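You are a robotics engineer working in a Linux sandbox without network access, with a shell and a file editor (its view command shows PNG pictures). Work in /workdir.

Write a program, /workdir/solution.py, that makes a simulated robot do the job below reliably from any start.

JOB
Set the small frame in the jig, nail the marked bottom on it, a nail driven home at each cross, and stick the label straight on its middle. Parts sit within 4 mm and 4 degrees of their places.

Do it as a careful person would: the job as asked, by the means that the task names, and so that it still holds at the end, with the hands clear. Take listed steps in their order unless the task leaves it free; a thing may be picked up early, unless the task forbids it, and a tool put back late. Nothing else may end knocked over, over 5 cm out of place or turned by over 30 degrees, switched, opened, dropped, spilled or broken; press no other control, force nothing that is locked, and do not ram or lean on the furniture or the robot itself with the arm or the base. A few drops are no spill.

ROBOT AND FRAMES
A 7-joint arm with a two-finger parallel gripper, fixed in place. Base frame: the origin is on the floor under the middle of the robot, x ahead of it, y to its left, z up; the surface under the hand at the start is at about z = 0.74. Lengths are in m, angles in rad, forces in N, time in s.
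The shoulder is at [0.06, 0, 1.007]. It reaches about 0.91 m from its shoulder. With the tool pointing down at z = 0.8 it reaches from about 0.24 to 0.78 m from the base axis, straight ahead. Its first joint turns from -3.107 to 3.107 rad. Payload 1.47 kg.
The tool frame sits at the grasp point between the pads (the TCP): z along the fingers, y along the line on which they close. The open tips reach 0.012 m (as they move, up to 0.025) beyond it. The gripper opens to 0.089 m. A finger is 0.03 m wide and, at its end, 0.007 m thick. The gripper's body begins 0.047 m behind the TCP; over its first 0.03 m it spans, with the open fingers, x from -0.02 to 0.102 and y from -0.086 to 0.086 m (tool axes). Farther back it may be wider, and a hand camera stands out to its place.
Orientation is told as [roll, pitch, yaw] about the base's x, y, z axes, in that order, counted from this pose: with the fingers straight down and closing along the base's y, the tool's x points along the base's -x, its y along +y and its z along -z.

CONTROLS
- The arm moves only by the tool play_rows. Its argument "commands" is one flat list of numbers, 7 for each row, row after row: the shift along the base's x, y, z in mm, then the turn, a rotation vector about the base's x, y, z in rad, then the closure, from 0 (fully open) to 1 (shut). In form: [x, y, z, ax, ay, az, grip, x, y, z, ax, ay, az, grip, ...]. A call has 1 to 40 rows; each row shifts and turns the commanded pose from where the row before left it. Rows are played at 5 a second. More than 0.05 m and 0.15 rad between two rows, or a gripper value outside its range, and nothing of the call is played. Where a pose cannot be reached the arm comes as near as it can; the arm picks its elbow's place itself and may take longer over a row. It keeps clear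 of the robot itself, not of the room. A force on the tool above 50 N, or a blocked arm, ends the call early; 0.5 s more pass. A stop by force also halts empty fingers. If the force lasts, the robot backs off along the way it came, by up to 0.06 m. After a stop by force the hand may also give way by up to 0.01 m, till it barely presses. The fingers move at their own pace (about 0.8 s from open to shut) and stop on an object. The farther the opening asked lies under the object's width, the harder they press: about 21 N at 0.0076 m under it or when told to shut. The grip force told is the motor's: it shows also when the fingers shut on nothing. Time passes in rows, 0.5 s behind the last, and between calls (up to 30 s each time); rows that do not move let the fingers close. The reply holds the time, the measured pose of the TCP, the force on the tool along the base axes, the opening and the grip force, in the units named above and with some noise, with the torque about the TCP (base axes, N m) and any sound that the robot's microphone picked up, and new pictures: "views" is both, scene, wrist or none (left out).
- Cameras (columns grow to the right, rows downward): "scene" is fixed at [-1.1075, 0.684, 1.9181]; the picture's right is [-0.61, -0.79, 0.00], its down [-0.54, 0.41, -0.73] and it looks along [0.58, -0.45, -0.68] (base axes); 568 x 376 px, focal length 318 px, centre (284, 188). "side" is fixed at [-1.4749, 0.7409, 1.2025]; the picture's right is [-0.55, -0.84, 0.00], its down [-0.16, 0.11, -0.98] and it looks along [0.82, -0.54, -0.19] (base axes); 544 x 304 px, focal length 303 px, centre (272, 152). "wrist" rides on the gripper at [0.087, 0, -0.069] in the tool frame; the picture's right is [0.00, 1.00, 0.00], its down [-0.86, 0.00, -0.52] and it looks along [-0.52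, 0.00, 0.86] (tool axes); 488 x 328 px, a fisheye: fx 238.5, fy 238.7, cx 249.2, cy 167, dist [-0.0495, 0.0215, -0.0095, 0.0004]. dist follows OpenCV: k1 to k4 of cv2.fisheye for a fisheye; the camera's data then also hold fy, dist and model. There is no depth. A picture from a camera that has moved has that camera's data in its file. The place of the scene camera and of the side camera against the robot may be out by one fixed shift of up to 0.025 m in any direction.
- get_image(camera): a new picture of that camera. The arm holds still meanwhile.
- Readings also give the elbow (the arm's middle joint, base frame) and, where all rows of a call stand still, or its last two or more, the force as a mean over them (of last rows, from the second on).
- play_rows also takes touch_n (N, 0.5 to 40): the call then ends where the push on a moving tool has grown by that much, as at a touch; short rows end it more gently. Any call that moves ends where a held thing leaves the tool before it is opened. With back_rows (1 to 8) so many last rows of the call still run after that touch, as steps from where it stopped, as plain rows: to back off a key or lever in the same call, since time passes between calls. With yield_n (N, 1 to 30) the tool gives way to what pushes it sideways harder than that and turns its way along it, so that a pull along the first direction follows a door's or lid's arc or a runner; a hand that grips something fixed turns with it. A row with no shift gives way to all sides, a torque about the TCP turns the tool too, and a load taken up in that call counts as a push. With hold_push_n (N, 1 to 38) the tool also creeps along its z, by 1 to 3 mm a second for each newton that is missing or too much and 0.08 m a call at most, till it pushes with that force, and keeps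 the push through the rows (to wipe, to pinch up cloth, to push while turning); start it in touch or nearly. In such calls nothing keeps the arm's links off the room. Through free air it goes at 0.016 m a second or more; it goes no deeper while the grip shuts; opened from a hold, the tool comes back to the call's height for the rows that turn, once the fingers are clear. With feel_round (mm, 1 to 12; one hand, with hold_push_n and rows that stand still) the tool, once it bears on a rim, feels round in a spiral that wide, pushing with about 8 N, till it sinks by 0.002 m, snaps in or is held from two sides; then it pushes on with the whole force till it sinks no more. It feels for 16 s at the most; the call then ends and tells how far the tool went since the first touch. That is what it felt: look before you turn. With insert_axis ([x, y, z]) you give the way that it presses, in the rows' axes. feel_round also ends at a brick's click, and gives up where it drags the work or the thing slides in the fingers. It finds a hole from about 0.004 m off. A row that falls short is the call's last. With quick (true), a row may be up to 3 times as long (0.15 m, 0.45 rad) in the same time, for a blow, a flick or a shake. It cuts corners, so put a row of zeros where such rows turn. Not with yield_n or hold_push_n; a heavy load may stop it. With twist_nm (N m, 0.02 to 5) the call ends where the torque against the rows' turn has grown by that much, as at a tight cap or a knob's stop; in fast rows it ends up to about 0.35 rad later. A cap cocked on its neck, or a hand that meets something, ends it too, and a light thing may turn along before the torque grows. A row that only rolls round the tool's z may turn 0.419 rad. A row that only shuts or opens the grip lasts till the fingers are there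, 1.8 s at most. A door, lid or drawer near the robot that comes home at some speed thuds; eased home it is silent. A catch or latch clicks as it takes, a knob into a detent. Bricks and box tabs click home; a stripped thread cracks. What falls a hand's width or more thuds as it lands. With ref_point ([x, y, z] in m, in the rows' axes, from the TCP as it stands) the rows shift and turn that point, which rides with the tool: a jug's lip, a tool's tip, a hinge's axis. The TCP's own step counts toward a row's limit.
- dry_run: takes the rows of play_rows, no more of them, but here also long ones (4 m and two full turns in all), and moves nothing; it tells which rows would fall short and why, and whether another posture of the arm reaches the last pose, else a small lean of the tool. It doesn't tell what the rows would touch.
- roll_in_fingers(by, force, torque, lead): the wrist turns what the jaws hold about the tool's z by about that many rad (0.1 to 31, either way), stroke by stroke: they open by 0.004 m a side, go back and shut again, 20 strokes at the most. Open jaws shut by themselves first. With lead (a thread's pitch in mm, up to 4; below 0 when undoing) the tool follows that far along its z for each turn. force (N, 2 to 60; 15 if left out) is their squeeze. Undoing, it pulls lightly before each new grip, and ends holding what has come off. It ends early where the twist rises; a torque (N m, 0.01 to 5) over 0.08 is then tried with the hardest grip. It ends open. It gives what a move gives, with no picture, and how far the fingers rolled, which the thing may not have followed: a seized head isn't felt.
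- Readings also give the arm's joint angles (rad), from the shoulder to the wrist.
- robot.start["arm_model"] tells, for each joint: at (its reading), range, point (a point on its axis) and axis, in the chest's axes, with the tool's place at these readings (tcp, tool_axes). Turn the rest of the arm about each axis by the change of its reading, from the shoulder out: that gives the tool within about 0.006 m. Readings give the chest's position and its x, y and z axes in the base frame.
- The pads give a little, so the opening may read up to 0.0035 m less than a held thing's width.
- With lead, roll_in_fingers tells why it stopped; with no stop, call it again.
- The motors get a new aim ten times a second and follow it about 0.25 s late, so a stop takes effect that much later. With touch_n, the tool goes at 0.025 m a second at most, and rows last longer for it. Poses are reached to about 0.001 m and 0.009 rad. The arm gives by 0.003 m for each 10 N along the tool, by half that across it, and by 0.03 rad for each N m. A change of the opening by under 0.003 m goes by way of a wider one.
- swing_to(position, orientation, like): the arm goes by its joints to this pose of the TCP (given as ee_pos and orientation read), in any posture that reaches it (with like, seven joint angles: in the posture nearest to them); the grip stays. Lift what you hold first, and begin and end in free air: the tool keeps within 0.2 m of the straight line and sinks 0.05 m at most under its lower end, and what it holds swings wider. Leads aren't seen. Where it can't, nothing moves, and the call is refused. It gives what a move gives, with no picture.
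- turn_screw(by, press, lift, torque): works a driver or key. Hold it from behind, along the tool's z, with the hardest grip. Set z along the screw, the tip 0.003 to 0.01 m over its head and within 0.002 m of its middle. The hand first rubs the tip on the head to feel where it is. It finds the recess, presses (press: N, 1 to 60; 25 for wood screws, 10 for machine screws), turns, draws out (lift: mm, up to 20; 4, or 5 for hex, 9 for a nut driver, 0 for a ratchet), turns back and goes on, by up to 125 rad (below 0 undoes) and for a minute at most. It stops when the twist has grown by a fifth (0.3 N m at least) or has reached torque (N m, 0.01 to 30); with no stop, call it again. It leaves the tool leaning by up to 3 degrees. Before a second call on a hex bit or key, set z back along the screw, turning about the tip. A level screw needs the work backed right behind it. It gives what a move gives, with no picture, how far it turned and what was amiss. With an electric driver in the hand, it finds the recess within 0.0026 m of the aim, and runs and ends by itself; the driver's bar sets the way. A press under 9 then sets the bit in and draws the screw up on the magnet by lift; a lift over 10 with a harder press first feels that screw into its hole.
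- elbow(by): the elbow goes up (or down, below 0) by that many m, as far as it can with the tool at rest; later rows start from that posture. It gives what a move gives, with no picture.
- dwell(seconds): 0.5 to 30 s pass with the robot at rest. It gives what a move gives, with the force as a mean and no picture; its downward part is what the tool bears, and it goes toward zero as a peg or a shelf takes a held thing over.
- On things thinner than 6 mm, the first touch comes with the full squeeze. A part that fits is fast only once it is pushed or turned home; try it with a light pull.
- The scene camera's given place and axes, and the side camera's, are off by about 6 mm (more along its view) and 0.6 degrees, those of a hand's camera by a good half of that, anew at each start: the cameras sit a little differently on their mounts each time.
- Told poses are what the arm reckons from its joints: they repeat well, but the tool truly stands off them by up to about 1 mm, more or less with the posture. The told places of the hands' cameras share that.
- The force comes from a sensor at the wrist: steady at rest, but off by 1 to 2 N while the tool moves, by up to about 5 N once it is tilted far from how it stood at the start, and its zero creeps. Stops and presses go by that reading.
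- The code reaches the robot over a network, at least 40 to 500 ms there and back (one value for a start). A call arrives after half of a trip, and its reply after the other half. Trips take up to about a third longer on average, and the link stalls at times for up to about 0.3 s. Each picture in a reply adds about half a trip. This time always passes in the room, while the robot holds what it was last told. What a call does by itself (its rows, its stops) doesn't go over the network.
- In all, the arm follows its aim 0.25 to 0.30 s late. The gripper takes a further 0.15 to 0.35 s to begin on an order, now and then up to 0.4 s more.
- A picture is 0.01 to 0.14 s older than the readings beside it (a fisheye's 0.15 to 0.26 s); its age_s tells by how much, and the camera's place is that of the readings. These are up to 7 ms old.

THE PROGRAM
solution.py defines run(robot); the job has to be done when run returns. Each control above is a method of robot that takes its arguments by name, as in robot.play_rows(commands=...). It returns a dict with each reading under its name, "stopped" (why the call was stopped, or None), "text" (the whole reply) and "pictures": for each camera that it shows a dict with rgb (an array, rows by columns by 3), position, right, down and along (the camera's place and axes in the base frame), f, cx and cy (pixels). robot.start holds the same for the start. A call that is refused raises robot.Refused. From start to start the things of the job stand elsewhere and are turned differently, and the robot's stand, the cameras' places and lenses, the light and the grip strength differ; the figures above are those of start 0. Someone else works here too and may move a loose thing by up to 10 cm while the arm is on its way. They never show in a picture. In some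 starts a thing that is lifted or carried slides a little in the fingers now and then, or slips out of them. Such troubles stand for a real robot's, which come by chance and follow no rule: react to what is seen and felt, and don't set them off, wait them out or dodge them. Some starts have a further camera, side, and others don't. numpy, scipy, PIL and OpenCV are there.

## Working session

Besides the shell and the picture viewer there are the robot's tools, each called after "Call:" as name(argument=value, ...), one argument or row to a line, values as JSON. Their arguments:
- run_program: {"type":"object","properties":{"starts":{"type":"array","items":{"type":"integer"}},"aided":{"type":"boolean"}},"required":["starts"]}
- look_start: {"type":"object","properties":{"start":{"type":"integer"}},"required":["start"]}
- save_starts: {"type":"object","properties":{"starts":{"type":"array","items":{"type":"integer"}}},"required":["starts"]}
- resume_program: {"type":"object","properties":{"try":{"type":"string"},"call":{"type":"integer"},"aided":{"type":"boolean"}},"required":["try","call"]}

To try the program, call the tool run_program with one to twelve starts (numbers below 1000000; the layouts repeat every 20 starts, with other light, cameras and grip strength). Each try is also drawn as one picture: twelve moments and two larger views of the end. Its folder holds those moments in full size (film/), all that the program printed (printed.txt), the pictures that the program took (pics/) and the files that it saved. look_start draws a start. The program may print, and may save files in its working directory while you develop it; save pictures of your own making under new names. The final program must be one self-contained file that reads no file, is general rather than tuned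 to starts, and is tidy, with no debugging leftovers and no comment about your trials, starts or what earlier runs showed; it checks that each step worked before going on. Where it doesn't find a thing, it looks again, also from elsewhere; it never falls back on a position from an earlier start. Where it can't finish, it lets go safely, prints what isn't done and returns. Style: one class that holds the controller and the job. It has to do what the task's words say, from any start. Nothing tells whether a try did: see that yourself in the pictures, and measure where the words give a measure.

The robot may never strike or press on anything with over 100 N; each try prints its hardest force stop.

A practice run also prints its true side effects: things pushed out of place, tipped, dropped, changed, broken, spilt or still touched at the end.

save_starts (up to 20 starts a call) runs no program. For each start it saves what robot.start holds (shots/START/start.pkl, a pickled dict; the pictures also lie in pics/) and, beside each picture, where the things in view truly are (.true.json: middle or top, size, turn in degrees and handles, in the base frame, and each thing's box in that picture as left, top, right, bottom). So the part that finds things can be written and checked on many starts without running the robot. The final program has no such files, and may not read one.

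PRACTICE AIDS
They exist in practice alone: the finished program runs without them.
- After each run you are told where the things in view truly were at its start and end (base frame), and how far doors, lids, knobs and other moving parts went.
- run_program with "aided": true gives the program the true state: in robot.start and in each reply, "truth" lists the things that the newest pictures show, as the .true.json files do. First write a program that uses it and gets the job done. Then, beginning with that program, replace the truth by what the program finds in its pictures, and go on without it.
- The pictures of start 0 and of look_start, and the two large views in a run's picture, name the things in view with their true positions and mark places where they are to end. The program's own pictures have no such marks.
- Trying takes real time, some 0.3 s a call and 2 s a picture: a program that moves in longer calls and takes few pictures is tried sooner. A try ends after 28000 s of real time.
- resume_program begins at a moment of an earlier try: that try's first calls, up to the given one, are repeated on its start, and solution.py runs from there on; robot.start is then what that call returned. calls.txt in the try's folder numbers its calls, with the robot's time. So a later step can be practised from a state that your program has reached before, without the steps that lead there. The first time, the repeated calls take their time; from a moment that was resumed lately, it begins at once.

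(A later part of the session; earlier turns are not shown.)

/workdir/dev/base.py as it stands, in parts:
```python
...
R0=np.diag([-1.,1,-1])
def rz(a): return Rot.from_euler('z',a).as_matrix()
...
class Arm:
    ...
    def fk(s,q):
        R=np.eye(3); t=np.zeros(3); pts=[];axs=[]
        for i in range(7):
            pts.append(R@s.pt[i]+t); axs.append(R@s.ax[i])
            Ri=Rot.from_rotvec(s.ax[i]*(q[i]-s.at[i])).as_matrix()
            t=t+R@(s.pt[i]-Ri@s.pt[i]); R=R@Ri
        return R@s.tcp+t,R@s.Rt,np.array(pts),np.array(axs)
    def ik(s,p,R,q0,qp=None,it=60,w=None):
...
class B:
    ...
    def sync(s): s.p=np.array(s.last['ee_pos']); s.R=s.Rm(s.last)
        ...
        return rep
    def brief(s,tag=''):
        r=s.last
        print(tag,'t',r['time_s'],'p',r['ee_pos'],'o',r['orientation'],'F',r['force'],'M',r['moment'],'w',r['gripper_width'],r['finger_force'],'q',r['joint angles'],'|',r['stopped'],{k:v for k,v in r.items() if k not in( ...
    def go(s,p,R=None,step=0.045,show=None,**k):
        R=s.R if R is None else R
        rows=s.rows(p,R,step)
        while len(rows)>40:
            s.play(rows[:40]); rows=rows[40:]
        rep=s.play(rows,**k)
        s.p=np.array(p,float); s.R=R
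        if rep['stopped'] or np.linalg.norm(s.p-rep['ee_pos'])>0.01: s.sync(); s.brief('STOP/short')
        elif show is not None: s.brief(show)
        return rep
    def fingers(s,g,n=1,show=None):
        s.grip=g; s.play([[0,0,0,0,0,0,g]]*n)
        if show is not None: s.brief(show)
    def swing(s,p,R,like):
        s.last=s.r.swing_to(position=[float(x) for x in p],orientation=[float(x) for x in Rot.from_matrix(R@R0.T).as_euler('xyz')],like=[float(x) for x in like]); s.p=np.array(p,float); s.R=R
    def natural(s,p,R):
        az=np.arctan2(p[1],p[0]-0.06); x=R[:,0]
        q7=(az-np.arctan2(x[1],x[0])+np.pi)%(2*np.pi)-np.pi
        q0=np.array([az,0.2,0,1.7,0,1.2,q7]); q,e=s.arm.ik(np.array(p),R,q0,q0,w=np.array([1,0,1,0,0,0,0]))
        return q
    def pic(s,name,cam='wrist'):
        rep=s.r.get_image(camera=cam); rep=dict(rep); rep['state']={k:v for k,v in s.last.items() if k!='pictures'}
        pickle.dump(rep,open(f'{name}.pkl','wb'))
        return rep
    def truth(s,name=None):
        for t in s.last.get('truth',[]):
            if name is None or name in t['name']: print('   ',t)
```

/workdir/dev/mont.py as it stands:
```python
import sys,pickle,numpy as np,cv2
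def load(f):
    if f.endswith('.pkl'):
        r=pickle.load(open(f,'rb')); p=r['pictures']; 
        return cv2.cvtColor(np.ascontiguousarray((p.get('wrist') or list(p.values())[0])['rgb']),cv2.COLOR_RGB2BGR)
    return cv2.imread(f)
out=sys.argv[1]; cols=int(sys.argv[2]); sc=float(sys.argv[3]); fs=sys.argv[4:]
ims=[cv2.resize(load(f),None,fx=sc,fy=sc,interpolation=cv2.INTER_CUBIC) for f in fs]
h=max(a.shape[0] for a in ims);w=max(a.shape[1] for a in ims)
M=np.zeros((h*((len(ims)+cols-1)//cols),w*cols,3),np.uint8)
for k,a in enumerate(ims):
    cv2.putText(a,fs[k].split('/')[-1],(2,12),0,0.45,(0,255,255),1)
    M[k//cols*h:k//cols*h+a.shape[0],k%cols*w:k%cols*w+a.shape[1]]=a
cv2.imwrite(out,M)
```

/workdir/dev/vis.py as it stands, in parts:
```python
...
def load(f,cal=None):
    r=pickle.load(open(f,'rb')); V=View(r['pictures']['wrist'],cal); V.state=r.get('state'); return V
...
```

View /tmp/a.png

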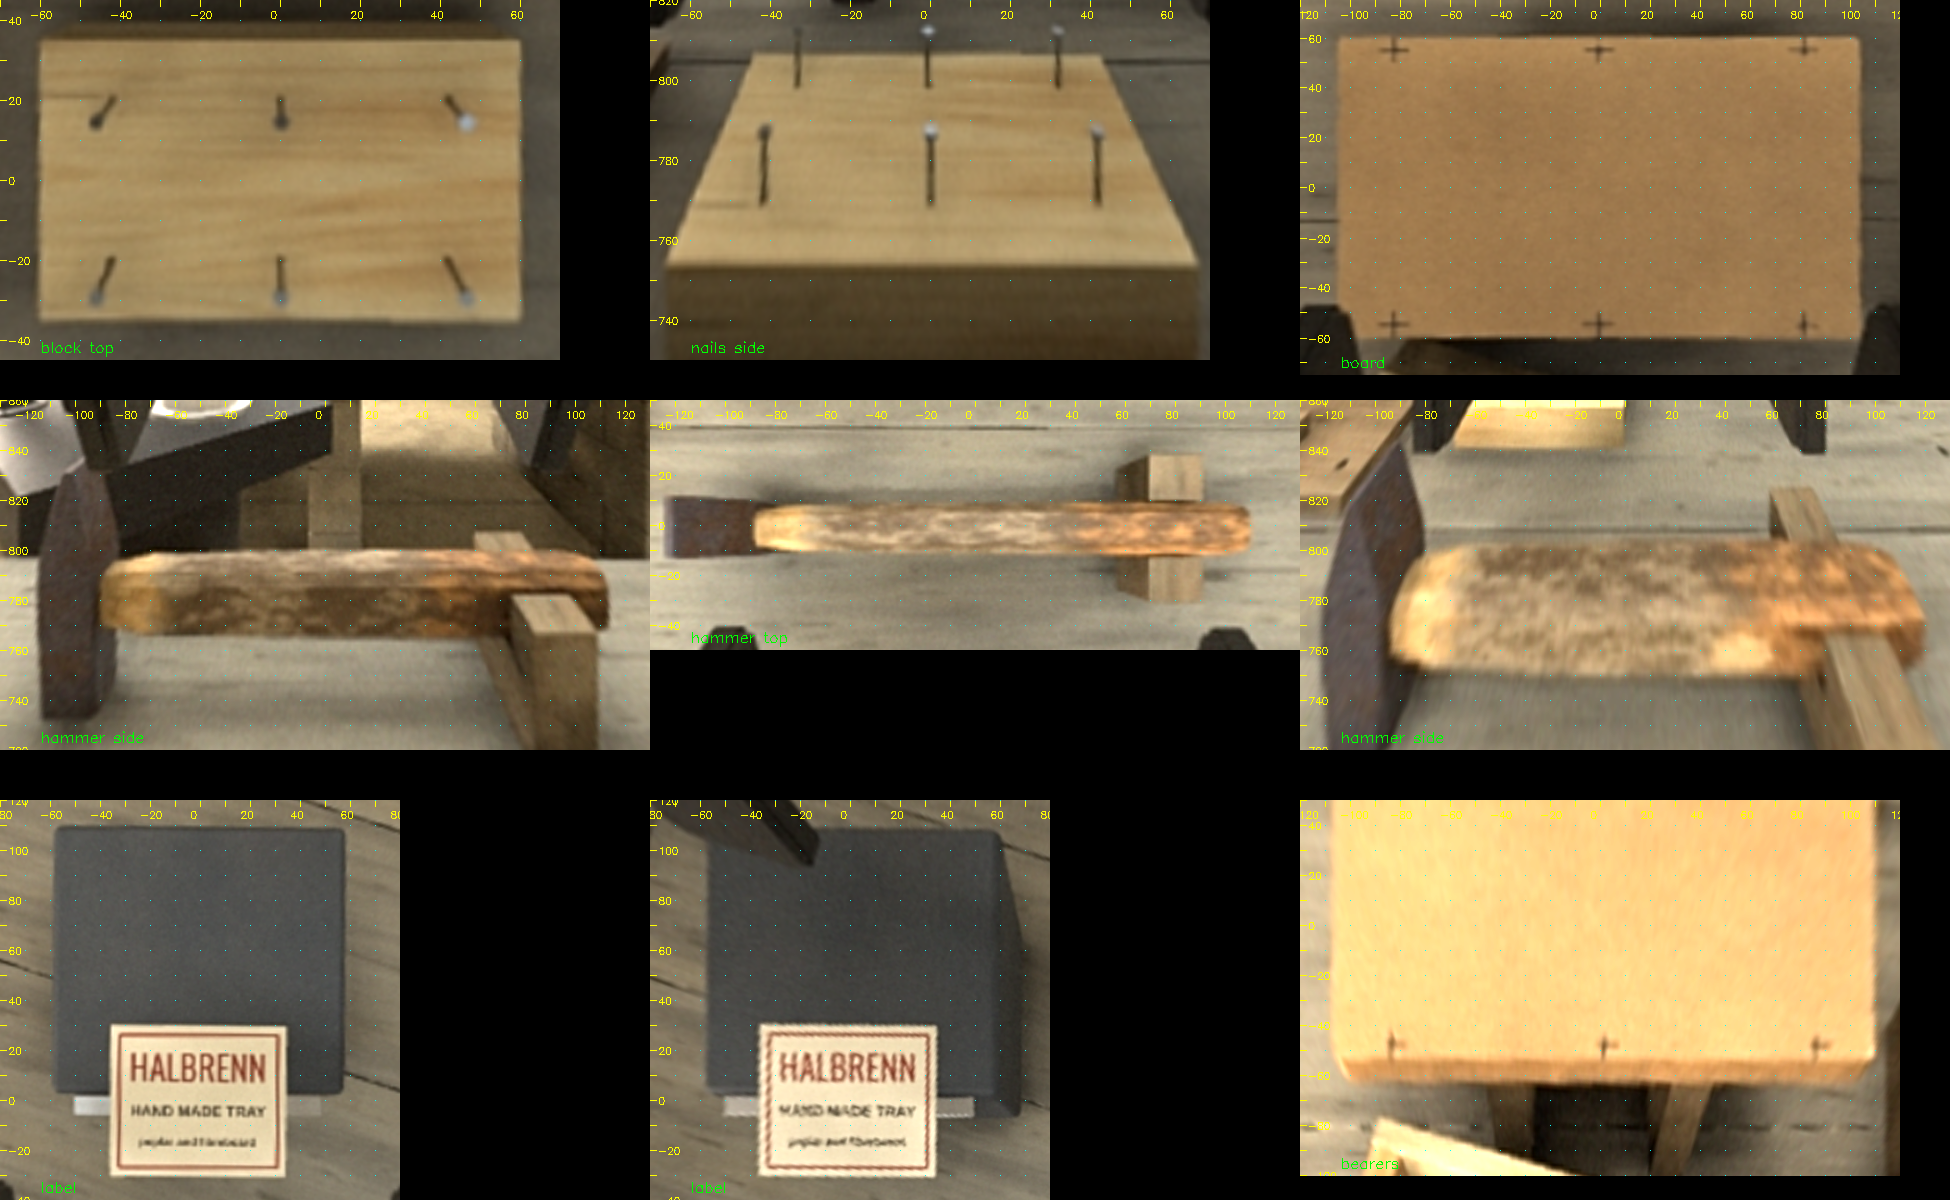

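```bash
cd /workdir/dev; cat > t7.py <<'EOF'
from base import *
import json
st=pickle.load(open('/workdir/shots/0/start.pkl','rb')); arm=Arm(st)
def layout(i):
    seen={}
    for c in ['scene','side','wrist']:
        for t in json.load(open(f'/workdir/shots/{i}/pics/000_{c}.true.json'))['things']: seen[t['name']]=t
    return seen
def side(yaw,tilt,up):
    z=np.array([np.cos(yaw)*np.cos(tilt),np.sin(yaw)*np.cos(tilt),-np.sin(tilt)]); x=up*np.array([-np.sin(yaw),np.cos(yaw),0]); return np.array([x,np.cross(z,x),z]).T
if __name__=='__main__':
  rng=np.random.default_rng(0)
  for i in [0,9,12]:
    T=layout(i); a=np.radians(T['marked bottom']['yaw']); u=rz(a)[:,0]; v=rz(a)[:,1]; O=np.array(T['marked bottom']['centre'])
    al=np.radians(T['paper label']['yaw'])
    for name,p,R in [('board',O-0.06*v,side(a+np.pi/2,0.2,1)),('jig',O+0.3*u-0.14*v+[0,0,0.012],side(a+np.pi/2,0.2,1)),('label',T['paper label']['centre']-0.035*rz(al)[:,1],side(al+np.pi/2,0.35,1))]:
        S=[]
        for k in range(40):
            q0=rng.uniform(arm.rng[:,0],arm.rng[:,1]); q0[0]=np.arctan2(p[1],p[0])+rng.uniform(-1.5,1.5); q0[1]=rng.uniform(0,1); q0[2]=rng.uniform(-1.5,1.5)
            q,e=arm.ik(p,R,q0,it=40)
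            if e<1e-3:
                pts=arm.fk(q)[2]; S.append(np.r_[q,pts[3,2],pts[4,2],np.min(np.minimum(q-arm.rng[:,0],arm.rng[:,1]-q))])
        S=np.array(S); S=S[(S[:,7]>1.0)&(S[:,9]>0.15)]; S=S[np.argsort(S[:,4])]
        print(i,name,p); print(np.round(S[::max(1,len(S)//7)],2))
EOF
python3 t7.py
```

```text
0 board [0.1116 0.7056 0.788 ]
[[ 0.97  1.32  1.    1.7  -2.66  1.6   0.6   1.05  0.88  0.39]
 [ 1.18  1.09  0.71  1.67 -2.4   1.44  0.79  1.11  0.89  0.66]
 [ 1.47  0.96  0.33  1.64 -2.17  1.23  0.94  1.13  0.9   0.89]
 [ 1.72  0.93  0.01  1.62 -2.01  1.07  1.02  1.14  0.9   1.05]
 [ 1.78  0.93 -0.06  1.61 -1.97  1.03  1.04  1.14  0.9   1.08]
 [ 1.84  0.94 -0.15  1.61 -1.93  0.98  1.05  1.14  0.9   1.12]
 [ 1.85  0.94 -0.16  1.61 -1.92  0.98  1.06  1.14  0.9   1.12]
 [ 1.94  0.96 -0.28  1.6  -1.86  0.91  1.08  1.13  0.9   1.1 ]
 [ 2.12  1.02 -0.53  1.59 -1.73  0.76  1.11  1.12  0.9   0.93]
 [ 2.34  1.18 -0.85  1.59 -1.49  0.53  1.12  1.09  0.9   0.72]
 [ 2.36  1.21 -0.9   1.59 -1.45  0.49  1.12  1.08  0.9   0.69]
 [ 2.39  1.24 -0.94  1.59 -1.4   0.46  1.11  1.07  0.9   0.67]
 [ 2.55  1.51 -1.23  1.65 -0.88  0.18  0.88  1.01  0.89  0.51]]
0 jig [0.2671 0.4369 0.8   ]
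[[ 0.38  0.64  0.86  2.67 -2.75  1.53  1.13  1.22  0.92  0.31]
 [ 0.39  0.64  0.85  2.67 -2.75  1.53  1.13  1.22  0.92  0.31]
 [ 0.76  0.48  0.56  2.65 -2.63  1.42  1.32  1.25  0.92  0.43]
 [ 1.01  0.43  0.34  2.64 -2.58  1.36  1.4   1.25  0.92  0.48]
 [ 1.06  0.42  0.29  2.64 -2.57  1.35  1.42  1.25  0.92  0.49]
 [ 1.31  0.41  0.07  2.63 -2.53  1.3   1.49  1.26  0.92  0.52]
 [ 1.39  0.41 -0.    2.63 -2.52  1.28  1.51  1.26  0.92  0.53]
 [ 1.63  0.42 -0.22  2.62 -2.49  1.23  1.57  1.25  0.92  0.54]
 [ 1.91  0.47 -0.47  2.61 -2.46  1.15  1.66  1.25  0.92  0.55]
 [ 2.18  0.56 -0.7   2.59 -2.42  1.05  1.77  1.23  0.92  0.57]
 [-0.71 -1.37  2.35  2.59  0.71 -1.02 -0.53  1.03  0.81  0.57]
 [-0.94 -1.2   2.5   2.55  0.75 -1.19 -0.79  1.07  0.8   0.47]]
0 label [0.6391 0.3418 0.816 ]
[[-0.17  1.12  0.48  1.7  -1.26 -0.68 -1.37  1.09  0.83  0.94]
 [ 0.25  1.05 -0.06  1.63 -1.08 -1.   -1.11  1.11  0.84  0.66]
 [ 0.65  1.2  -0.63  1.56 -0.82 -1.29 -0.8   1.07  0.85  0.36]
 [-0.6   1.44  1.12  1.98 -0.45 -0.26 -2.64  1.02  0.87  0.42]
 [-0.23  0.86  0.73  1.81  1.95  0.45  1.88  1.17  0.97  1.11]
 [ 0.19  0.69  0.2   1.85  2.07  0.74  2.05  1.2   0.96  0.98]
 [ 0.58  0.69 -0.25  1.88  2.18  0.93  2.18  1.2   0.96  0.87]
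 [-0.54  1.48  1.35  1.54  2.38 -0.17  0.82  1.02  0.95  0.58]]
9 board [0.478 0.37  0.788]
[[ 0.02  1.16  1.04  2.27 -2.58  1.9   0.81  1.1   0.89  0.47]
 [ 0.34  0.83  0.75  2.23 -2.27  1.64  1.06  1.18  0.9   0.78]
 [ 0.73  0.68  0.35  2.2  -2.1   1.4   1.2   1.2   0.91  0.96]
 [ 1.1   0.64 -0.03  2.18 -1.98  1.22  1.29  1.21  0.91  0.97]
 [ 1.51  0.71 -0.46  2.17 -1.86  0.98  1.36  1.2   0.91  0.99]
 [-1.21 -0.98  2.22  2.15 -1.67  0.61  1.44  1.14  0.91  0.84]
 [ 1.47  1.15 -0.31  1.91  1.37 -1.08 -1.62  1.08  0.76  0.58]
 [ 1.69  1.24 -0.53  1.92  1.51 -0.87 -1.57  1.06  0.76  0.79]]
9 jig [0.398 0.07  0.8  ]
[]
9 label [ 0.508  -0.2455  0.816 ]
[[ 1.27 -1.21 -2.29  2.18 -1.75 -0.44 -1.51  1.08  0.83  0.76]
 [-1.62  1.01  0.61  2.19 -1.53 -0.72 -1.56  1.13  0.83  0.94]
 [-1.54  0.96  0.53  2.19 -1.49 -0.79 -1.55  1.14  0.83  0.87]
 [-1.5   0.95  0.49  2.19 -1.47 -0.82 -1.55  1.14  0.83  0.83]
 [-1.32  0.89  0.31  2.18 -1.4  -0.97 -1.51  1.15  0.83  0.69]
 [-0.81  0.87 -0.2   2.15 -1.23 -1.31 -1.39  1.16  0.83  0.34]
 [-0.59  0.93 -0.43  2.13 -1.14 -1.47 -1.3   1.14  0.83  0.19]
 [-2.14  1.46  1.08  2.44 -0.86 -0.09 -2.56  1.02  0.86  0.49]
 [-1.52  0.52  0.7   2.35  1.78  0.79  1.87  1.24  0.97  0.81]
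 [ 0.09  0.65 -0.96  2.41  2.11  1.5   2.12  1.22  0.96  0.75]]
12 board [0.2536 0.7056 0.788 ]
[[ 0.66  1.35  1.03  1.71 -2.85  1.38  0.54  1.04  0.88  0.21]
 [ 0.99  1.04  0.59  1.67 -2.53  1.2   0.85  1.12  0.89  0.52]
 [ 1.19  0.95  0.34  1.64 -2.41  1.08  0.98  1.14  0.9   0.65]
 [ 1.4   0.92  0.08  1.62 -2.3   0.97  1.08  1.14  0.9   0.76]
 [ 1.58  0.93 -0.14  1.6  -2.21  0.86  1.16  1.14  0.91  0.84]
 [ 1.62  1.37 -0.05  1.2   1.03 -0.98 -2.04  1.02  0.77  0.68]
 [ 1.78  1.39 -0.31  1.24  1.18 -0.85 -1.91  1.01  0.77  0.67]
 [ 1.83  1.4  -0.39  1.25  1.23 -0.8  -1.88  1.01  0.77  0.66]]
12 jig [0.4091 0.4369 0.8   ]
[[ 0.95  0.99  0.04  2.29  0.19 -1.51 -1.58  1.12  0.77  0.15]
 [ 0.96  0.99  0.03  2.29  0.19 -1.51 -1.57  1.12  0.77  0.15]
 [ 1.11  0.99 -0.13  2.29  0.23 -1.48 -1.43  1.12  0.78  0.18]
 [ 1.17  1.   -0.19  2.3   0.24 -1.47 -1.38  1.12  0.78  0.19]
 [ 1.35  1.04 -0.37  2.31  0.28 -1.44 -1.21  1.11  0.78  0.22]
 [ 1.57  1.14 -0.6   2.33  0.32 -1.38 -0.97  1.09  0.79  0.28]
 [ 1.85  1.38 -0.87  2.36  0.35 -1.27 -0.59  1.03  0.81  0.39]]
12 label [0.7177 0.4112 0.816 ]
[[-0.24  1.49  1.24  1.55 -2.85  0.91  0.15  1.01  0.91  0.2 ]
 [ 0.07  1.06  0.71  1.49 -2.64  0.71  0.64  1.12  0.94  0.41]
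 [ 0.19  0.99  0.54  1.48 -2.6   0.65  0.76  1.13  0.95  0.45]
 [ 0.86  0.96 -0.36  1.37 -2.55  0.35  1.4   1.13  0.97  0.51]
 [ 0.79  0.94 -0.28  1.38 -2.54  0.38  1.33  1.14  0.97  0.52]
 [ 0.7   0.92 -0.14  1.4  -2.54  0.42  1.22  1.14  0.97  0.52]
 [ 1.27  1.43 -1.08  1.57 -0.01 -0.52 -0.37  1.02  0.87  0.63]
 [ 0.8   1.15 -0.14  1.44  0.58 -0.67 -1.76  1.08  0.83  0.91]
 [ 0.59  1.17  0.22  1.38  0.6  -0.77 -2.1   1.07  0.84  0.89]]
```

```bash
cd /workdir; cat >> dev/base.py <<'EOF'
def side(yaw,tilt,up=1):
    z=np.array([np.cos(yaw)*np.cos(tilt),np.sin(yaw)*np.cos(tilt),-np.sin(tilt)]); x=up*np.array([-np.sin(yaw),np.cos(yaw),0]); return np.array([x,np.cross(z,x),z]).T
def down(yaw):
    "yaw: direction of the tool's x (camera side)"
    return rz(yaw+np.pi)@R0
Z=np.array([0,0,1.])
a=np.radians(-45); u=rz(a)[:,0]; v=rz(a)[:,1]; O=np.array([0.154,0.748,0])
def W(uu,vv,z): return O+uu*u+vv*v+Z*z
JU,JV=0.2995,-0.0603
def Jg(uu,vv,z): return W(JU+uu,JV+vv,z)
EOF
cat dev/base.py > solution.py; cat >> solution.py <<'EOF'
def run(robot):
    b=B(robot)
    F=W(-0.0062,-0.1642,0); fa=np.radians(-62); fv=rz(fa)[:,1]
    R=down(fa); p=F-0.054*fv
    b.swing(p+Z*0.95,R,b.natural(p+Z*0.95,R))
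    b.grip=0.6
    b.go(p+Z*0.83,R,show='above'); b.pic('f0')
    b.go(p+Z*0.791,R,step=0.02,show='at')
    b.fingers(1.0,1,'shut'); b.pic('f1')
    b.go(p+Z*0.87,R,step=0.02); b.fingers(1,3,'lifted'); b.truth('frame'); b.pic('f2')
    R=down(a); b.go(Jg(0,-0.054,0.87),R); b.go(Jg(0,-0.054,0.86),R); b.fingers(1,3,'over'); b.pic('f3'); b.truth('frame')
    b.go(Jg(0,-0.054,0.795),R,step=0.005,touch_n=5,show='down'); b.fingers(1,3,'rest'); b.pic('f4'); b.truth('frame')
    b.fingers(0.7,1,'open'); b.go(b.p+Z*0.12); b.pic('f5'); b.truth('frame')
    for tilt in (0.2,):
        R=side(a+np.pi/2,tilt); p=W(0,-0.11,0.90)
        q,e=b.arm.ik(p,R,[1.7,0.9,0,1.6,-2,1.07,1.0]); print(q,e)
        b.swing(p,R,q); b.brief('swung'); b.pic('s0','scene'); b.pic('s1','side')
    for tilt,g in [(0.0,1.0),(0.1,1.0),(0.2,1.0),(0.2,0.75),(0.1,0.75),(0.35,0.75),(0.35,1.0),(0.5,1.0)]:
        R=side(a+np.pi/2,tilt); b.grip=g
        b.go(W(0,-0.11,0.82),R); b.fingers(g,3)
        b.go(W(0,-0.11,0.74),R,step=0.003,touch_n=3); print(tilt,g); b.fingers(g,3,'  rest')
        b.go(b.p+Z*0.03)
EOF
```

```text
(no output)
```

Call:
run_program(
  starts=[0],
  aided=true,
)

```text
start 0: the program ran to its end; ended at 104 s after 62 calls; force stops 0; side effects: none; picture: runs/004_start0/film.png
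truly, at the start (base frame, m): small frame middle [0.034, 0.636, 0.763], turned -62.0 degrees; marked bottom middle [0.154, 0.748, 0.788], turned -45.0 degrees; paper label middle [0.655, 0.373, 0.816], turned -27.0 degrees; peen hammer middle [0.436, 0.17, 0.788], turned -45.0 degrees; label feeder middle [0.679, 0.42, 0.777], turned -27.0 degrees
truly, at the end (base frame, m): small frame middle [0.32, 0.491, 0.783], turned -45.0 degrees; marked bottom middle [0.154, 0.748, 0.788], turned -45.0 degrees; paper label middle [0.655, 0.373, 0.816], turned -27.0 degrees; leaflet middle [0.48, 0.782, 0.873], turned -48.0 degrees
 tool's z of": [2.618, -4.189]}
STOP/short t 81.5 p [0.0766, 0.67, 0.7838] o [1.22, -0.002, -0.787] F [0.3, -0.6, 0.6] M [-0.04, 0.03, 0.06] w 0.0221 0.0 q [1.658, 0.817, 0.145, 1.752, -1.925, 1.04, 0.949] | stopped in row 14: the force on the tool changed by as much as was asked; the commanded pose now lies on the row's line, as far along as the tool got {"joints allow a turn about the tool's z of": [2.094, -4.014], 'stopped in row 14': "the force on the tool changed by as much as was asked; the commanded pose now lies on the row's line, as far along as the tool got"}
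0.35 0.75
  rest t 83.0 p [0.0765, 0.6702, 0.7839] o [1.221, -0.002, -0.787] F [0.0, -0.4, 0.6] M [-0.03, 0.04, 0.04] w 0.0221 0.1 q [1.658, 0.817, 0.145, 1.752, -1.927, 1.042, 0.949] | None {'mean force': [0.26, -0.36, 0.57], "joints allow a turn about the tool's z of": [2.094, -4.014]}
STOP/short t 91.2 p [0.0763, 0.6709, 0.7756] o [1.221, -0.002, -0.787] F [0.4, 0.1, 0.3] M [-0.04, 0.04, 0.03] w 0.0 17.0 q [1.656, 0.84, 0.15, 1.74, -1.936, 1.049, 0.958] | stopped in row 17: the force on the tool changed by as much as was asked; the commanded pose now lies on the row's line, as far along as the tool got {"joints allow a turn about the tool's z of": [2.094, -4.014], 'stopped in row 17': "the force on the tool changed by as much as was asked; the commanded pose now lies on the row's line, as far along as the tool got"}
0.35 1.0
  rest t 92.6 p [0.0763, 0.6709, 0.7757] o [1.221, 0.0, -0.787] F [0.3, 0.1, 0.2] M [-0.04, 0.02, 0.0] w 0.0 16.8 q [1.656, 0.84, 0.15, 1.74, -1.936, 1.049, 0.96] | None {'mean force': [0.22, 0.09, 0.2], "joints allow a turn about the tool's z of": [2.094, -4.014]}
STOP/short t 101.1 p [0.0756, 0.67, 0.7664] o [1.067, 0.002, -0.78] F [0.3, 0.0, 0.4] M [-0.04, 0.04, 0.03] w 0.0 17.6 q [1.58, 0.815, 0.19, 1.728, -1.85, 0.904, 0.846] | stopped in row 20: the force on the tool changed by as much as was asked; the commanded pose now lies on the row's line, as far along as the tool got {"joints allow a turn about the tool's z of": [2.269, -3.84], 'stopped in row 20': "the force on the tool changed by as much as was asked; the commanded pose now lies on the row's line, as far along as the tool got"}
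0.5 1.0
  rest t 102.5 p [0.0758, 0.6701, 0.7665] o [1.068, 0.002, -0.78] F [0.0, 0.0, 0.5] M [-0.05, 0.04, 0.0] w 0.0 17.5 q [1.581, 0.815, 0.188, 1.728, -1.852, 0.908, 0.85] | None {'mean force': [0.09, -0.16, 0.49], "joints allow a turn about the tool's z of": [2.269, -3.84]}
```

```bash
cd /workdir; D=runs/004_start0; grep -v STOP $D/printed.txt | sed 's/{.mean.*//; s/{"joints.*//' | cut -c1-190; python3 dev/mont.py /tmp/a.png 3 1.2 $D/f*.pkl $D/s?.pkl
```

```text
above t 8.7 p [-0.0139, 0.6109, 0.8299] o [-0.002, 0.004, 2.058] F [0.1, 0.0, 0.2] M [0.0, 0.02, 0.0] w 0.0353 0.0 q [1.691, 0.634, 0.0, 1.553, -0.003, 0.955, 2.777] | None 
at t 10.3 p [-0.0143, 0.6111, 0.7912] o [-0.002, 0.002, 2.058] F [-0.3, 0.3, 0.3] M [-0.05, -0.04, 0.01] w 0.0353 0.1 q [1.693, 0.693, 0.0, 1.574, -0.003, 0.874, 2.779] | None 
shut t 11.8 p [-0.0144, 0.6107, 0.7909] o [0.0, 0.004, 2.059] F [-0.7, -0.1, 0.5] M [-0.06, -0.04, 0.01] w 0.012 21.3 q [1.691, 0.693, 0.002, 1.576, -0.003, 0.874, 2.777] | None 
lifted t 15.2 p [-0.0138, 0.6109, 0.8698] o [0.002, 0.003, 2.058] F [-0.4, 0.2, -1.6] M [-0.06, 0.01, 0.0] w 0.012 21.0 q [1.689, 0.583, 0.002, 1.515, -0.002, 1.045, 2.775] | None 
    {'name': 'small frame', 'centre': [0.035, 0.636, 0.842], 'size': [0.211, 0.122, 0.046], 'yaw': -62.0, 'tilt': 0, 'foot_top_z': [0.819, 0.865]}
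over t 20.4 p [0.2849, 0.4561, 0.8598] o [-0.002, 0.0, 2.356] F [-0.1, 0.3, -1.3] M [-0.08, 0.05, 0.0] w 0.012 20.9 q [1.206, 0.257, -0.098, 2.046, 0.033, 0.84, 1.874] | None 
    {'name': 'small frame', 'centre': [0.324, 0.495, 0.832], 'size': [0.211, 0.122, 0.046], 'yaw': -45.0, 'tilt': 0, 'foot_top_z': [0.809, 0.855]}
rest t 23.8 p [0.285, 0.4561, 0.8486] o [-0.002, -0.001, 2.356] F [-0.3, 0.1, -1.5] M [-0.09, 0.06, 0.04] w 0.012 20.8 q [1.203, 0.276, -0.094, 2.054, 0.037, 0.81, 1.871] | None 
    {'name': 'small frame', 'centre': [0.324, 0.495, 0.82], 'size': [0.211, 0.122, 0.046], 'yaw': -45.0, 'tilt': 1, 'foot_top_z': [0.796, 0.844]}
open t 25.8 p [0.2851, 0.4561, 0.8488] o [-0.002, -0.001, 2.356] F [-0.2, 0.2, -0.1] M [-0.03, -0.03, 0.0] w 0.0265 0.0 q [1.203, 0.276, -0.094, 2.054, 0.037, 0.81, 1.871] | None 
    {'name': 'small frame', 'centre': [0.32, 0.491, 0.783], 'size': [0.211, 0.122, 0.046], 'yaw': -45.0, 'tilt': 8, 'foot_top_z': [0.752, 0.814]}
[ 1.7656  0.5963  0.0471  1.8496 -1.8936  1.0874  0.8908] 5.185848286417364e-16
swung t 32.2 p [0.0766, 0.67, 0.9005] o [1.372, 0.002, -0.784] F [0.2, 0.2, 0.4] M [-0.06, 0.04, 0.0] w 0.0265 0.1 q [1.74, 0.593, 0.077, 1.854, -1.906, 1.098, 0.89] | None {}
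0.0 1.0
  rest t 40.2 p [0.0769, 0.6706, 0.792] o [1.571, 0.0, -0.785] F [0.0, 0.0, 0.5] M [-0.05, 0.05, 0.0] w 0.0 17.3 q [1.822, 0.958, 0.035, 1.717, -2.049, 1.37, 1.145] | None 
0.1 1.0
  rest t 48.5 p [0.076, 0.67, 0.788] o [1.475, -0.002, -0.786] F [0.2, -0.1, 0.6] M [-0.07, 0.05, 0.02] w 0.0 17.1 q [1.784, 0.915, 0.063, 1.737, -2.026, 1.281, 1.105] | None 
0.2 1.0
  rest t 57.8 p [0.0761, 0.6699, 0.7834] o [1.373, 0.007, -0.784] F [0.2, 0.1, 0.4] M [-0.05, 0.04, 0.0] w 0.0 17.0 q [1.738, 0.874, 0.093, 1.749, -2.0, 1.183, 1.066] | None 
0.2 0.75
  rest t 66.4 p [0.076, 0.6705, 0.7925] o [1.365, -0.003, -0.784] F [0.5, -0.7, 0.9] M [-0.07, 0.03, 0.08] w 0.0216 0.2 q [1.728, 0.85, 0.101, 1.759, -1.991, 1.173, 1.037] | None 
0.1 0.75
  rest t 74.0 p [0.0757, 0.6701, 0.7983] o [1.478, 0.002, -0.789] F [0.1, -0.1, 0.1] M [-0.02, 0.01, 0.01] w 0.0221 0.0 q [1.77, 0.89, 0.082, 1.749, -2.028, 1.29, 1.093] | None 
0.35 0.75
  rest t 83.0 p [0.0765, 0.6702, 0.7839] o [1.221, -0.002, -0.787] F [0.0, -0.4, 0.6] M [-0.03, 0.04, 0.04] w 0.0221 0.1 q [1.658, 0.817, 0.145, 1.752, -1.927, 1.042, 0.949] | None 
0.35 1.0
  rest t 92.6 p [0.0763, 0.6709, 0.7757] o [1.221, 0.0, -0.787] F [0.3, 0.1, 0.2] M [-0.04, 0.02, 0.0] w 0.0 16.8 q [1.656, 0.84, 0.15, 1.74, -1.936, 1.049, 0.96] | None 
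0.5 1.0
  rest t 102.5 p [0.0758, 0.6701, 0.7665] o [1.068, 0.002, -0.78] F [0.0, 0.0, 0.5] M [-0.05, 0.04, 0.0] w 0.0 17.5 q [1.581, 0.815, 0.188, 1.728, -1.852, 0.908, 0.85] | None 
```

View /tmp/a.png

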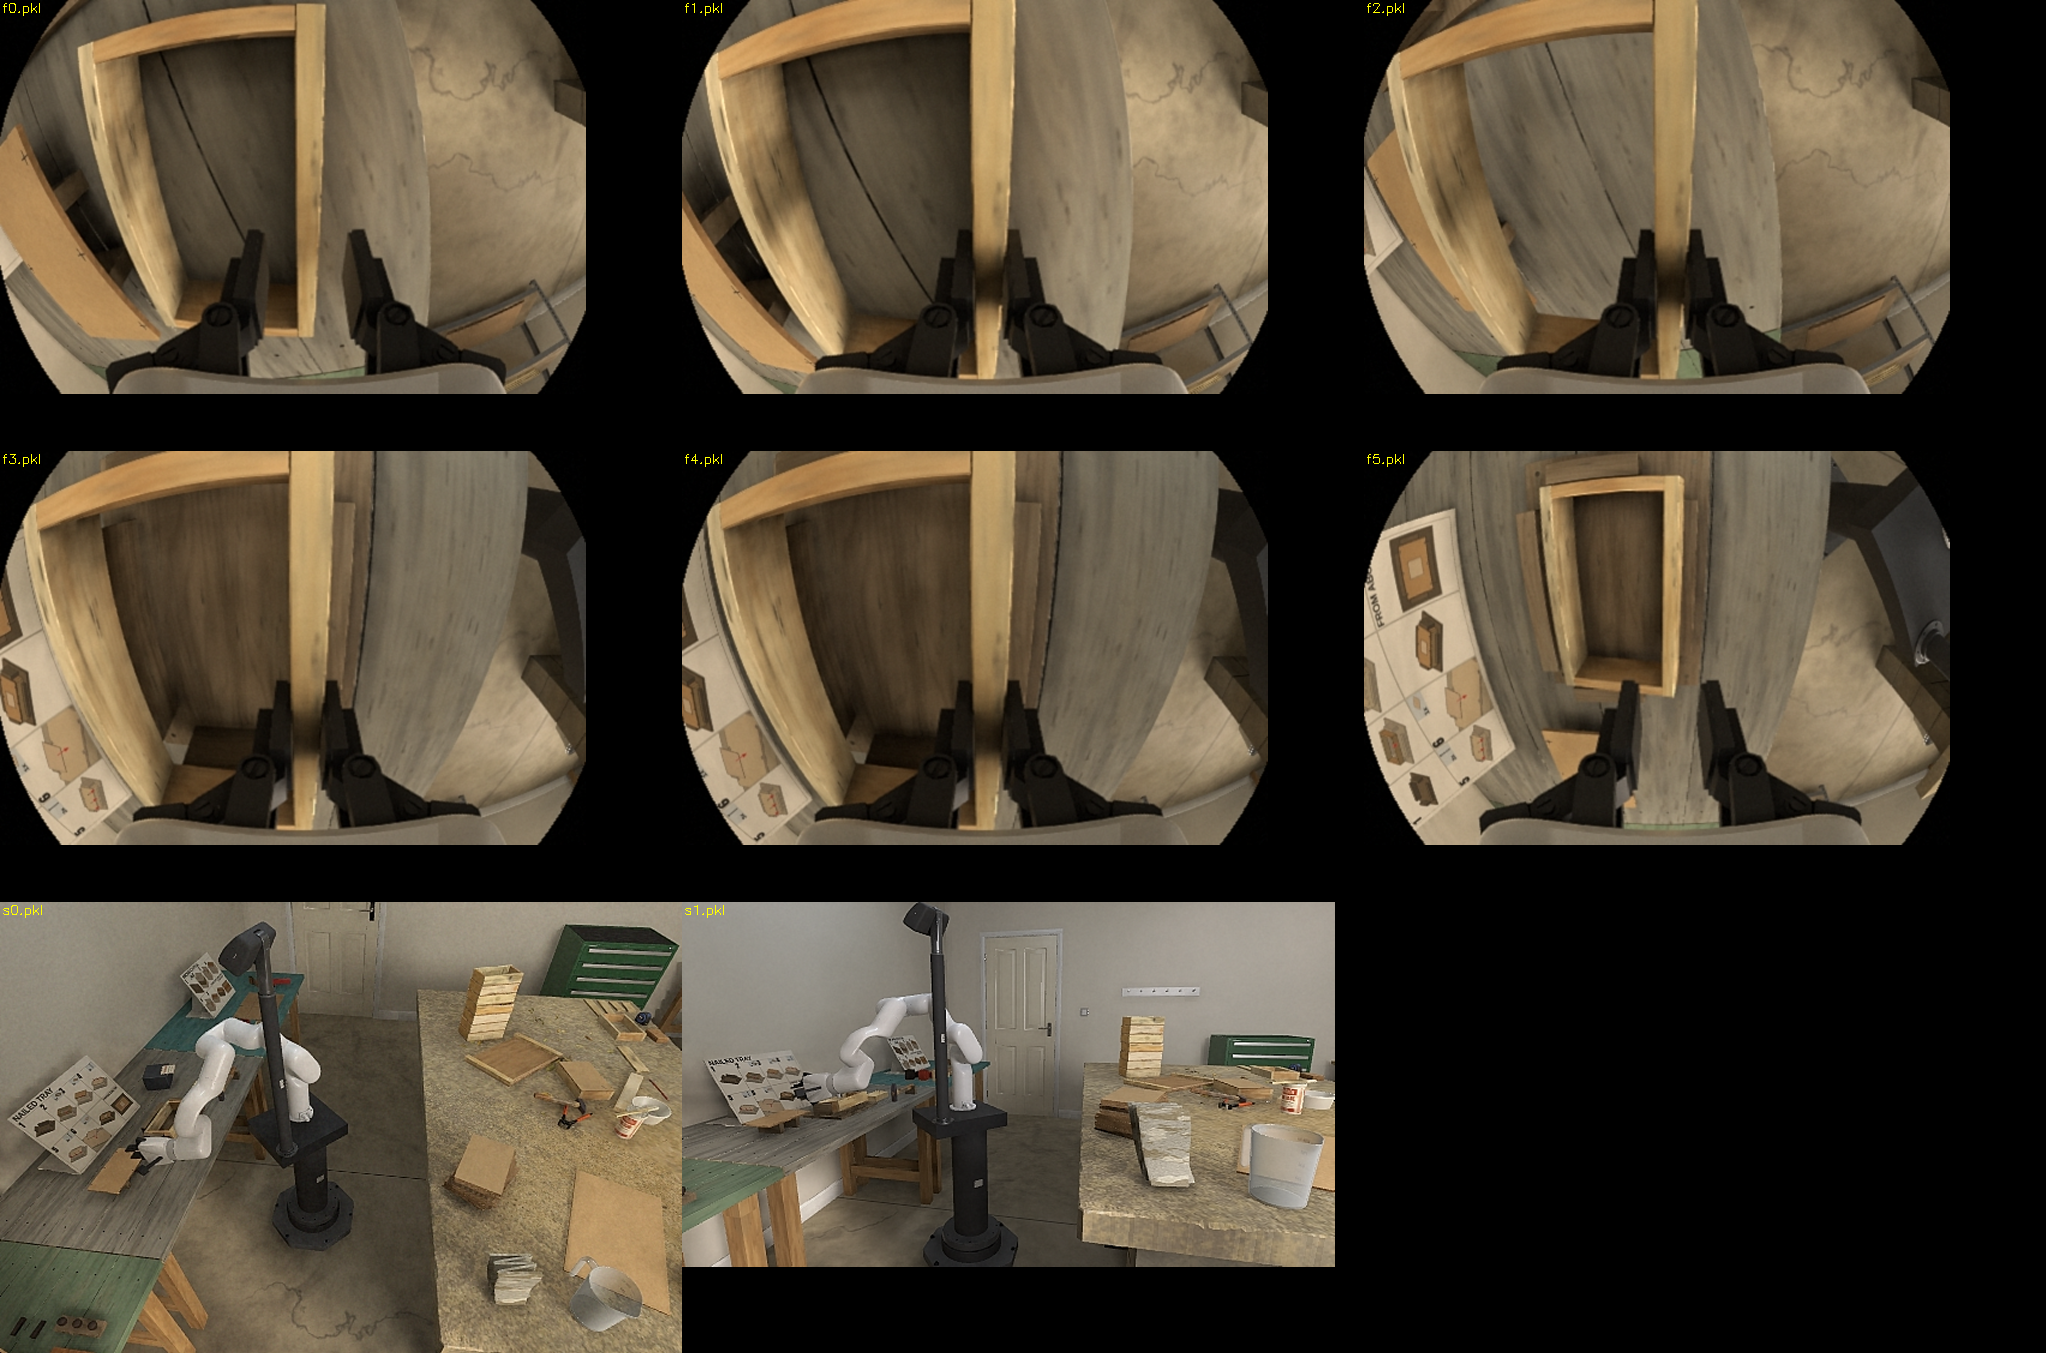

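```bash
cd /workdir; python3 - <<'EOF'
s=open('dev/base.py').read()
i=s.index("    def brief"); j=s.index("    def go(")
s=s[:i]+'''    def brief(s,tag=''):
        r=s.last; d=np.array(r['ee_pos'])-O; Fo=np.array(r.get('mean force',r['force'])); M=np.array(r['moment'])
        extra={k:v for k,v in r.items() if k not in('time_s','ee_pos','orientation','force','moment','gripper_width','finger_force','joint angles','stopped','text','truth','pictures','elbow','chest position','chest axes','mean force') and not k.startswith(('joints allow','stopped in'))}
        print(f"{tag} t{r['time_s']} J({(d@u-JU)*1e3:.1f},{(d@v-JV)*1e3:.1f},{d[2]*1e3:.1f}) F({Fo@u:.1f},{Fo@v:.1f},{Fo[2]:.1f}) M({M@u:.2f},{M@v:.2f},{M[2]:.2f}) w{r['gripper_width']*1e3:.1f} g{r['finger_force']}",(r['stopped'] or '')[:70],extra or '')
'''+s[j:]
i=s.index("    def truth"); j=s.index("def side(")
s=s[:i]+'''    def truth(s,name=None):
        for t in s.last.get('truth',[]):
            if name is None or name in t['name']:
                d=np.array(t['centre'])-O
                print(f"      {t['name']} J({(d@u-JU)*1e3:.1f},{(d@v-JV)*1e3:.1f},{d[2]*1e3:.0f}) yaw {t['yaw']} tilt {t['tilt']} z {t['foot_top_z']} size {t['size']}",{k:x for k,x in t.items() if k not in('name','centre','yaw','tilt','foot_top_z','size')} or '')
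'''+s[j:]
s=s.replace("s.sync(); s.brief('STOP/short')","s.sync(); s.brief(f'STOP {show}')")
s+='''def gw(w): return 1-w/0.0888
def rot(ax,ang): return Rot.from_rotvec(np.array(ax)*ang).as_matrix()
'''
open('dev/base.py','w').write(s)
EOF
cat dev/base.py > solution.py; cat >> solution.py <<'EOF'
def run(robot):
    b=B(robot)
    F=W(-0.0062,-0.1642,0); fa=np.radians(-62); fv=rz(fa)[:,1]
    R=down(fa); p=F-0.054*fv
    b.swing(p+Z*0.95,R,b.natural(p+Z*0.95,R))
    b.grip=0.6
    b.go(p+Z*0.83,R)
    b.go(p+Z*0.791,R,step=0.02)
    b.fingers(1.0,1,'shut')
    b.go(p+Z*0.87,R,step=0.02)
    R=down(a); b.go(Jg(0,-0.061,0.87),R); b.go(Jg(0,-0.061,0.86),R); b.fingers(1,3,'over'); b.truth('frame')
    b.go(Jg(0,-0.061,0.826),R,step=0.005,touch_n=4,show='down'); b.truth('frame')
    p0=b.p.copy()
    for d in (u,-u):
        b.go(p0+d*0.006,R,step=0.0005,touch_n=2,show='side'); b.fingers(1,3,'rest'); b.truth('frame'); b.go(p0,R)
    b.go(p0+v*0.015,R,step=0.001,touch_n=4,show='far'); b.fingers(1,3,'rest'); b.truth('frame')
    b.go(b.p-v*0.001,R)
    b.go(b.p-Z*0.03,R,step=0.002,touch_n=5,show='down'); b.fingers(1,3,'rest'); b.truth('frame')
    b.fingers(0.7,1,'open'); b.go(b.p+Z*0.12); b.pic('f5'); b.truth('frame')
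    def RB(t): return side(a+np.pi/2,t)
    R=RB(0.3); p=W(0,-0.11,0.90)
    q,e=b.arm.ik(p,R,[1.7,0.9,0,1.6,-2,1.07,1.0])
    b.swing(p,R,q); b.grip=gw(0.017)
    edge=W(0,-0.0603,0.788)
    def tcp(R,lift=0): return edge+Z*lift+v*0.010-R[:,2]*0.015
    b.go(tcp(R)-0.035*v,R,show='before'); b.pic('b0')
    b.go(tcp(R),R,step=0.005,touch_n=3,show='in'); b.pic('b1'); b.truth('bottom')
    R=RB(0.13); b.go(tcp(R,0.019),R,step=0.003,show='lift'); b.truth('bottom')
    b.fingers(1,3,'shut'); b.truth('bottom')
    b.go(b.p+Z*0.05,R,step=0.01); b.fingers(1,3,'up'); b.pic('b2'); b.truth('bottom')
    b.go(Jg(0,-0.09,b.p[2]),R,step=0.03); b.fingers(1,3,'over'); b.pic('b3'); b.truth('bottom'); print(b.last['joint angles'])
    b.go(Jg(0,-0.09,0.825),R,step=0.01); b.fingers(1,3,'over')
    b.go(Jg(0,-0.09,0.80),R,step=0.002,touch_n=1.5,show='down'); b.fingers(1,3,'rest'); b.truth('bottom'); b.pic('b4')
    b.fingers(gw(0.017),1,'open'); b.truth('bottom')
    R=RB(0.15); b.go(Jg(0,-0.09,0.803),R,step=0.003,show='low'); b.truth('bottom')
    b.go(Jg(0,-0.125,0.803),R,step=0.01,show='out'); b.truth('bottom'); b.pic('b5')
    b.fingers(1,1); b.go(Jg(0,-0.075,0.803),R,step=0.003,touch_n=6,show='push'); b.fingers(1,3,'rest'); b.truth('bottom'); b.truth('frame')
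    b.go(b.p-v*0.02); b.go(b.p+Z*0.1)
    p=Jg(0,0,0.95); R=down(a+np.pi/2); b.swing(p,R,b.natural(p,R)); b.fingers(0,1); b.pic('b6')
EOF
```

```text
(no output)
```

Call:
run_program(
  starts=[0],
  aided=true,
)

```text
start 0: the program ran to its end; ended at 95 s after 53 calls; force stops 1, the hardest at 53 N; side effects: none; picture: runs/005_start0/film.png
truly, at the start (base frame, m): small frame middle [0.034, 0.636, 0.763], turned -62.0 degrees; marked bottom middle [0.154, 0.748, 0.788], turned -45.0 degrees; paper label middle [0.655, 0.373, 0.816], turned -27.0 degrees; peen hammer middle [0.436, 0.17, 0.788], turned -45.0 degrees; label feeder middle [0.679, 0.42, 0.777], turned -27.0 degrees
truly, at the end (base frame, m): small frame middle [0.01, 0.707, 0.763], turned -64.0 degrees; marked bottom middle [0.157, 0.748, 0.788], turned -47.0 degrees; paper label middle [0.655, 0.373, 0.816], turned -27.0 degrees; peen hammer middle [0.436, 0.17, 0.788], turned -45.0 degrees; leaflet middle [0.48, 0.782, 0.873], turned -48.0 degrees; label feeder middle [0.679, 0.42, 0.777], turned -27.0 degrees
d bottom J(-299.5,60.3,788) yaw -45.0 tilt 0 z [0.785, 0.791] size [0.21, 0.121, 0.006] 
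shut t57.8 J(-308.3,-7.1,831.9) F(-0.8,-10.7,33.1) M(-2.29,-0.11,-0.02) w0.0 g16.7  {'stops so far': '1, the hardest at 53 N'}
      marked bottom J(-299.5,60.3,788) yaw -45.0 tilt 0 z [0.785, 0.791] size [0.21, 0.121, 0.006] 
STOP None t59.7 J(-298.4,-2.9,859.3) F(0.1,-0.1,0.3) M(-0.05,-0.01,0.02) w0.0 g17.0  {'stops so far': '1, the hardest at 53 N'}
up t61.1 J(-298.2,-2.8,860.1) F(0.1,0.0,0.3) M(-0.06,-0.02,0.02) w0.0 g17.3  {'stops so far': '1, the hardest at 53 N'}
      marked bottom J(-297.4,62.4,788) yaw -47.0 tilt 0 z [0.785, 0.791] size [0.21, 0.121, 0.006] 
over t65.9 J(0.5,-89.7,859.9) F(0.2,0.1,0.1) M(-0.03,-0.00,0.04) w0.0 g17.3  {'stops so far': '1, the hardest at 53 N'}
      marked bottom J(-297.4,62.4,788) yaw -47.0 tilt 0 z [0.785, 0.791] size [0.21, 0.121, 0.006] 
[1.574, 0.208, -0.152, 2.719, -2.471, 1.253, 1.457]
over t69.2 J(0.4,-89.8,825.2) F(0.0,0.2,0.2) M(-0.03,-0.01,-0.01) w0.0 g17.7  {'stops so far': '1, the hardest at 53 N'}
down t72.6 J(0.0,-89.9,800.2) F(0.1,-0.1,0.1) M(-0.02,-0.01,0.01) w0.0 g16.9  {'stops so far': '1, the hardest at 53 N'}
rest t74.0 J(0.1,-90.0,800.4) F(0.1,0.1,0.0) M(-0.04,-0.00,0.02) w0.0 g17.1  {'stops so far': '1, the hardest at 53 N'}
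      marked bottom J(-297.4,62.4,788) yaw -47.0 tilt 0 z [0.785, 0.791] size [0.21, 0.121, 0.006] 
open t75.7 J(0.2,-89.9,800.4) F(0.1,0.1,0.0) M(-0.04,-0.01,0.01) w16.8 g0.1  {'stops so far': '1, the hardest at 53 N'}
      marked bottom J(-297.4,62.4,788) yaw -47.0 tilt 0 z [0.785, 0.791] size [0.21, 0.121, 0.006] 
low t76.9 J(0.7,-90.0,803.8) F(0.3,0.3,0.2) M(-0.04,-0.01,0.03) w16.8 g0.1  {'stops so far': '1, the hardest at 53 N'}
      marked bottom J(-297.4,62.4,788) yaw -47.0 tilt 0 z [0.785, 0.791] size [0.21, 0.121, 0.006] 
out t78.5 J(-0.0,-125.0,804.1) F(0.1,0.4,-0.2) M(0.01,-0.02,-0.01) w16.8 g0.0  {'stops so far': '1, the hardest at 53 N'}
      marked bottom J(-297.4,62.4,788) yaw -47.0 tilt 0 z [0.785, 0.791] size [0.21, 0.121, 0.006] 
push t84.4 J(0.7,-74.6,803.6) F(-0.0,0.1,-0.2) M(0.02,-0.02,-0.02) w0.0 g17.3  {'stops so far': '1, the hardest at 53 N'}
rest t85.8 J(0.5,-75.0,803.6) F(0.1,0.2,0.1) M(-0.01,-0.01,0.00) w0.0 g17.2  {'stops so far': '1, the hardest at 53 N'}
      marked bottom J(-297.4,62.4,788) yaw -47.0 tilt 0 z [0.785, 0.791] size [0.21, 0.121, 0.006] 
      small frame J(-372.3,-70.5,763) yaw -64.0 tilt 0 z [0.74, 0.786] size [0.211, 0.122, 0.046]
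```

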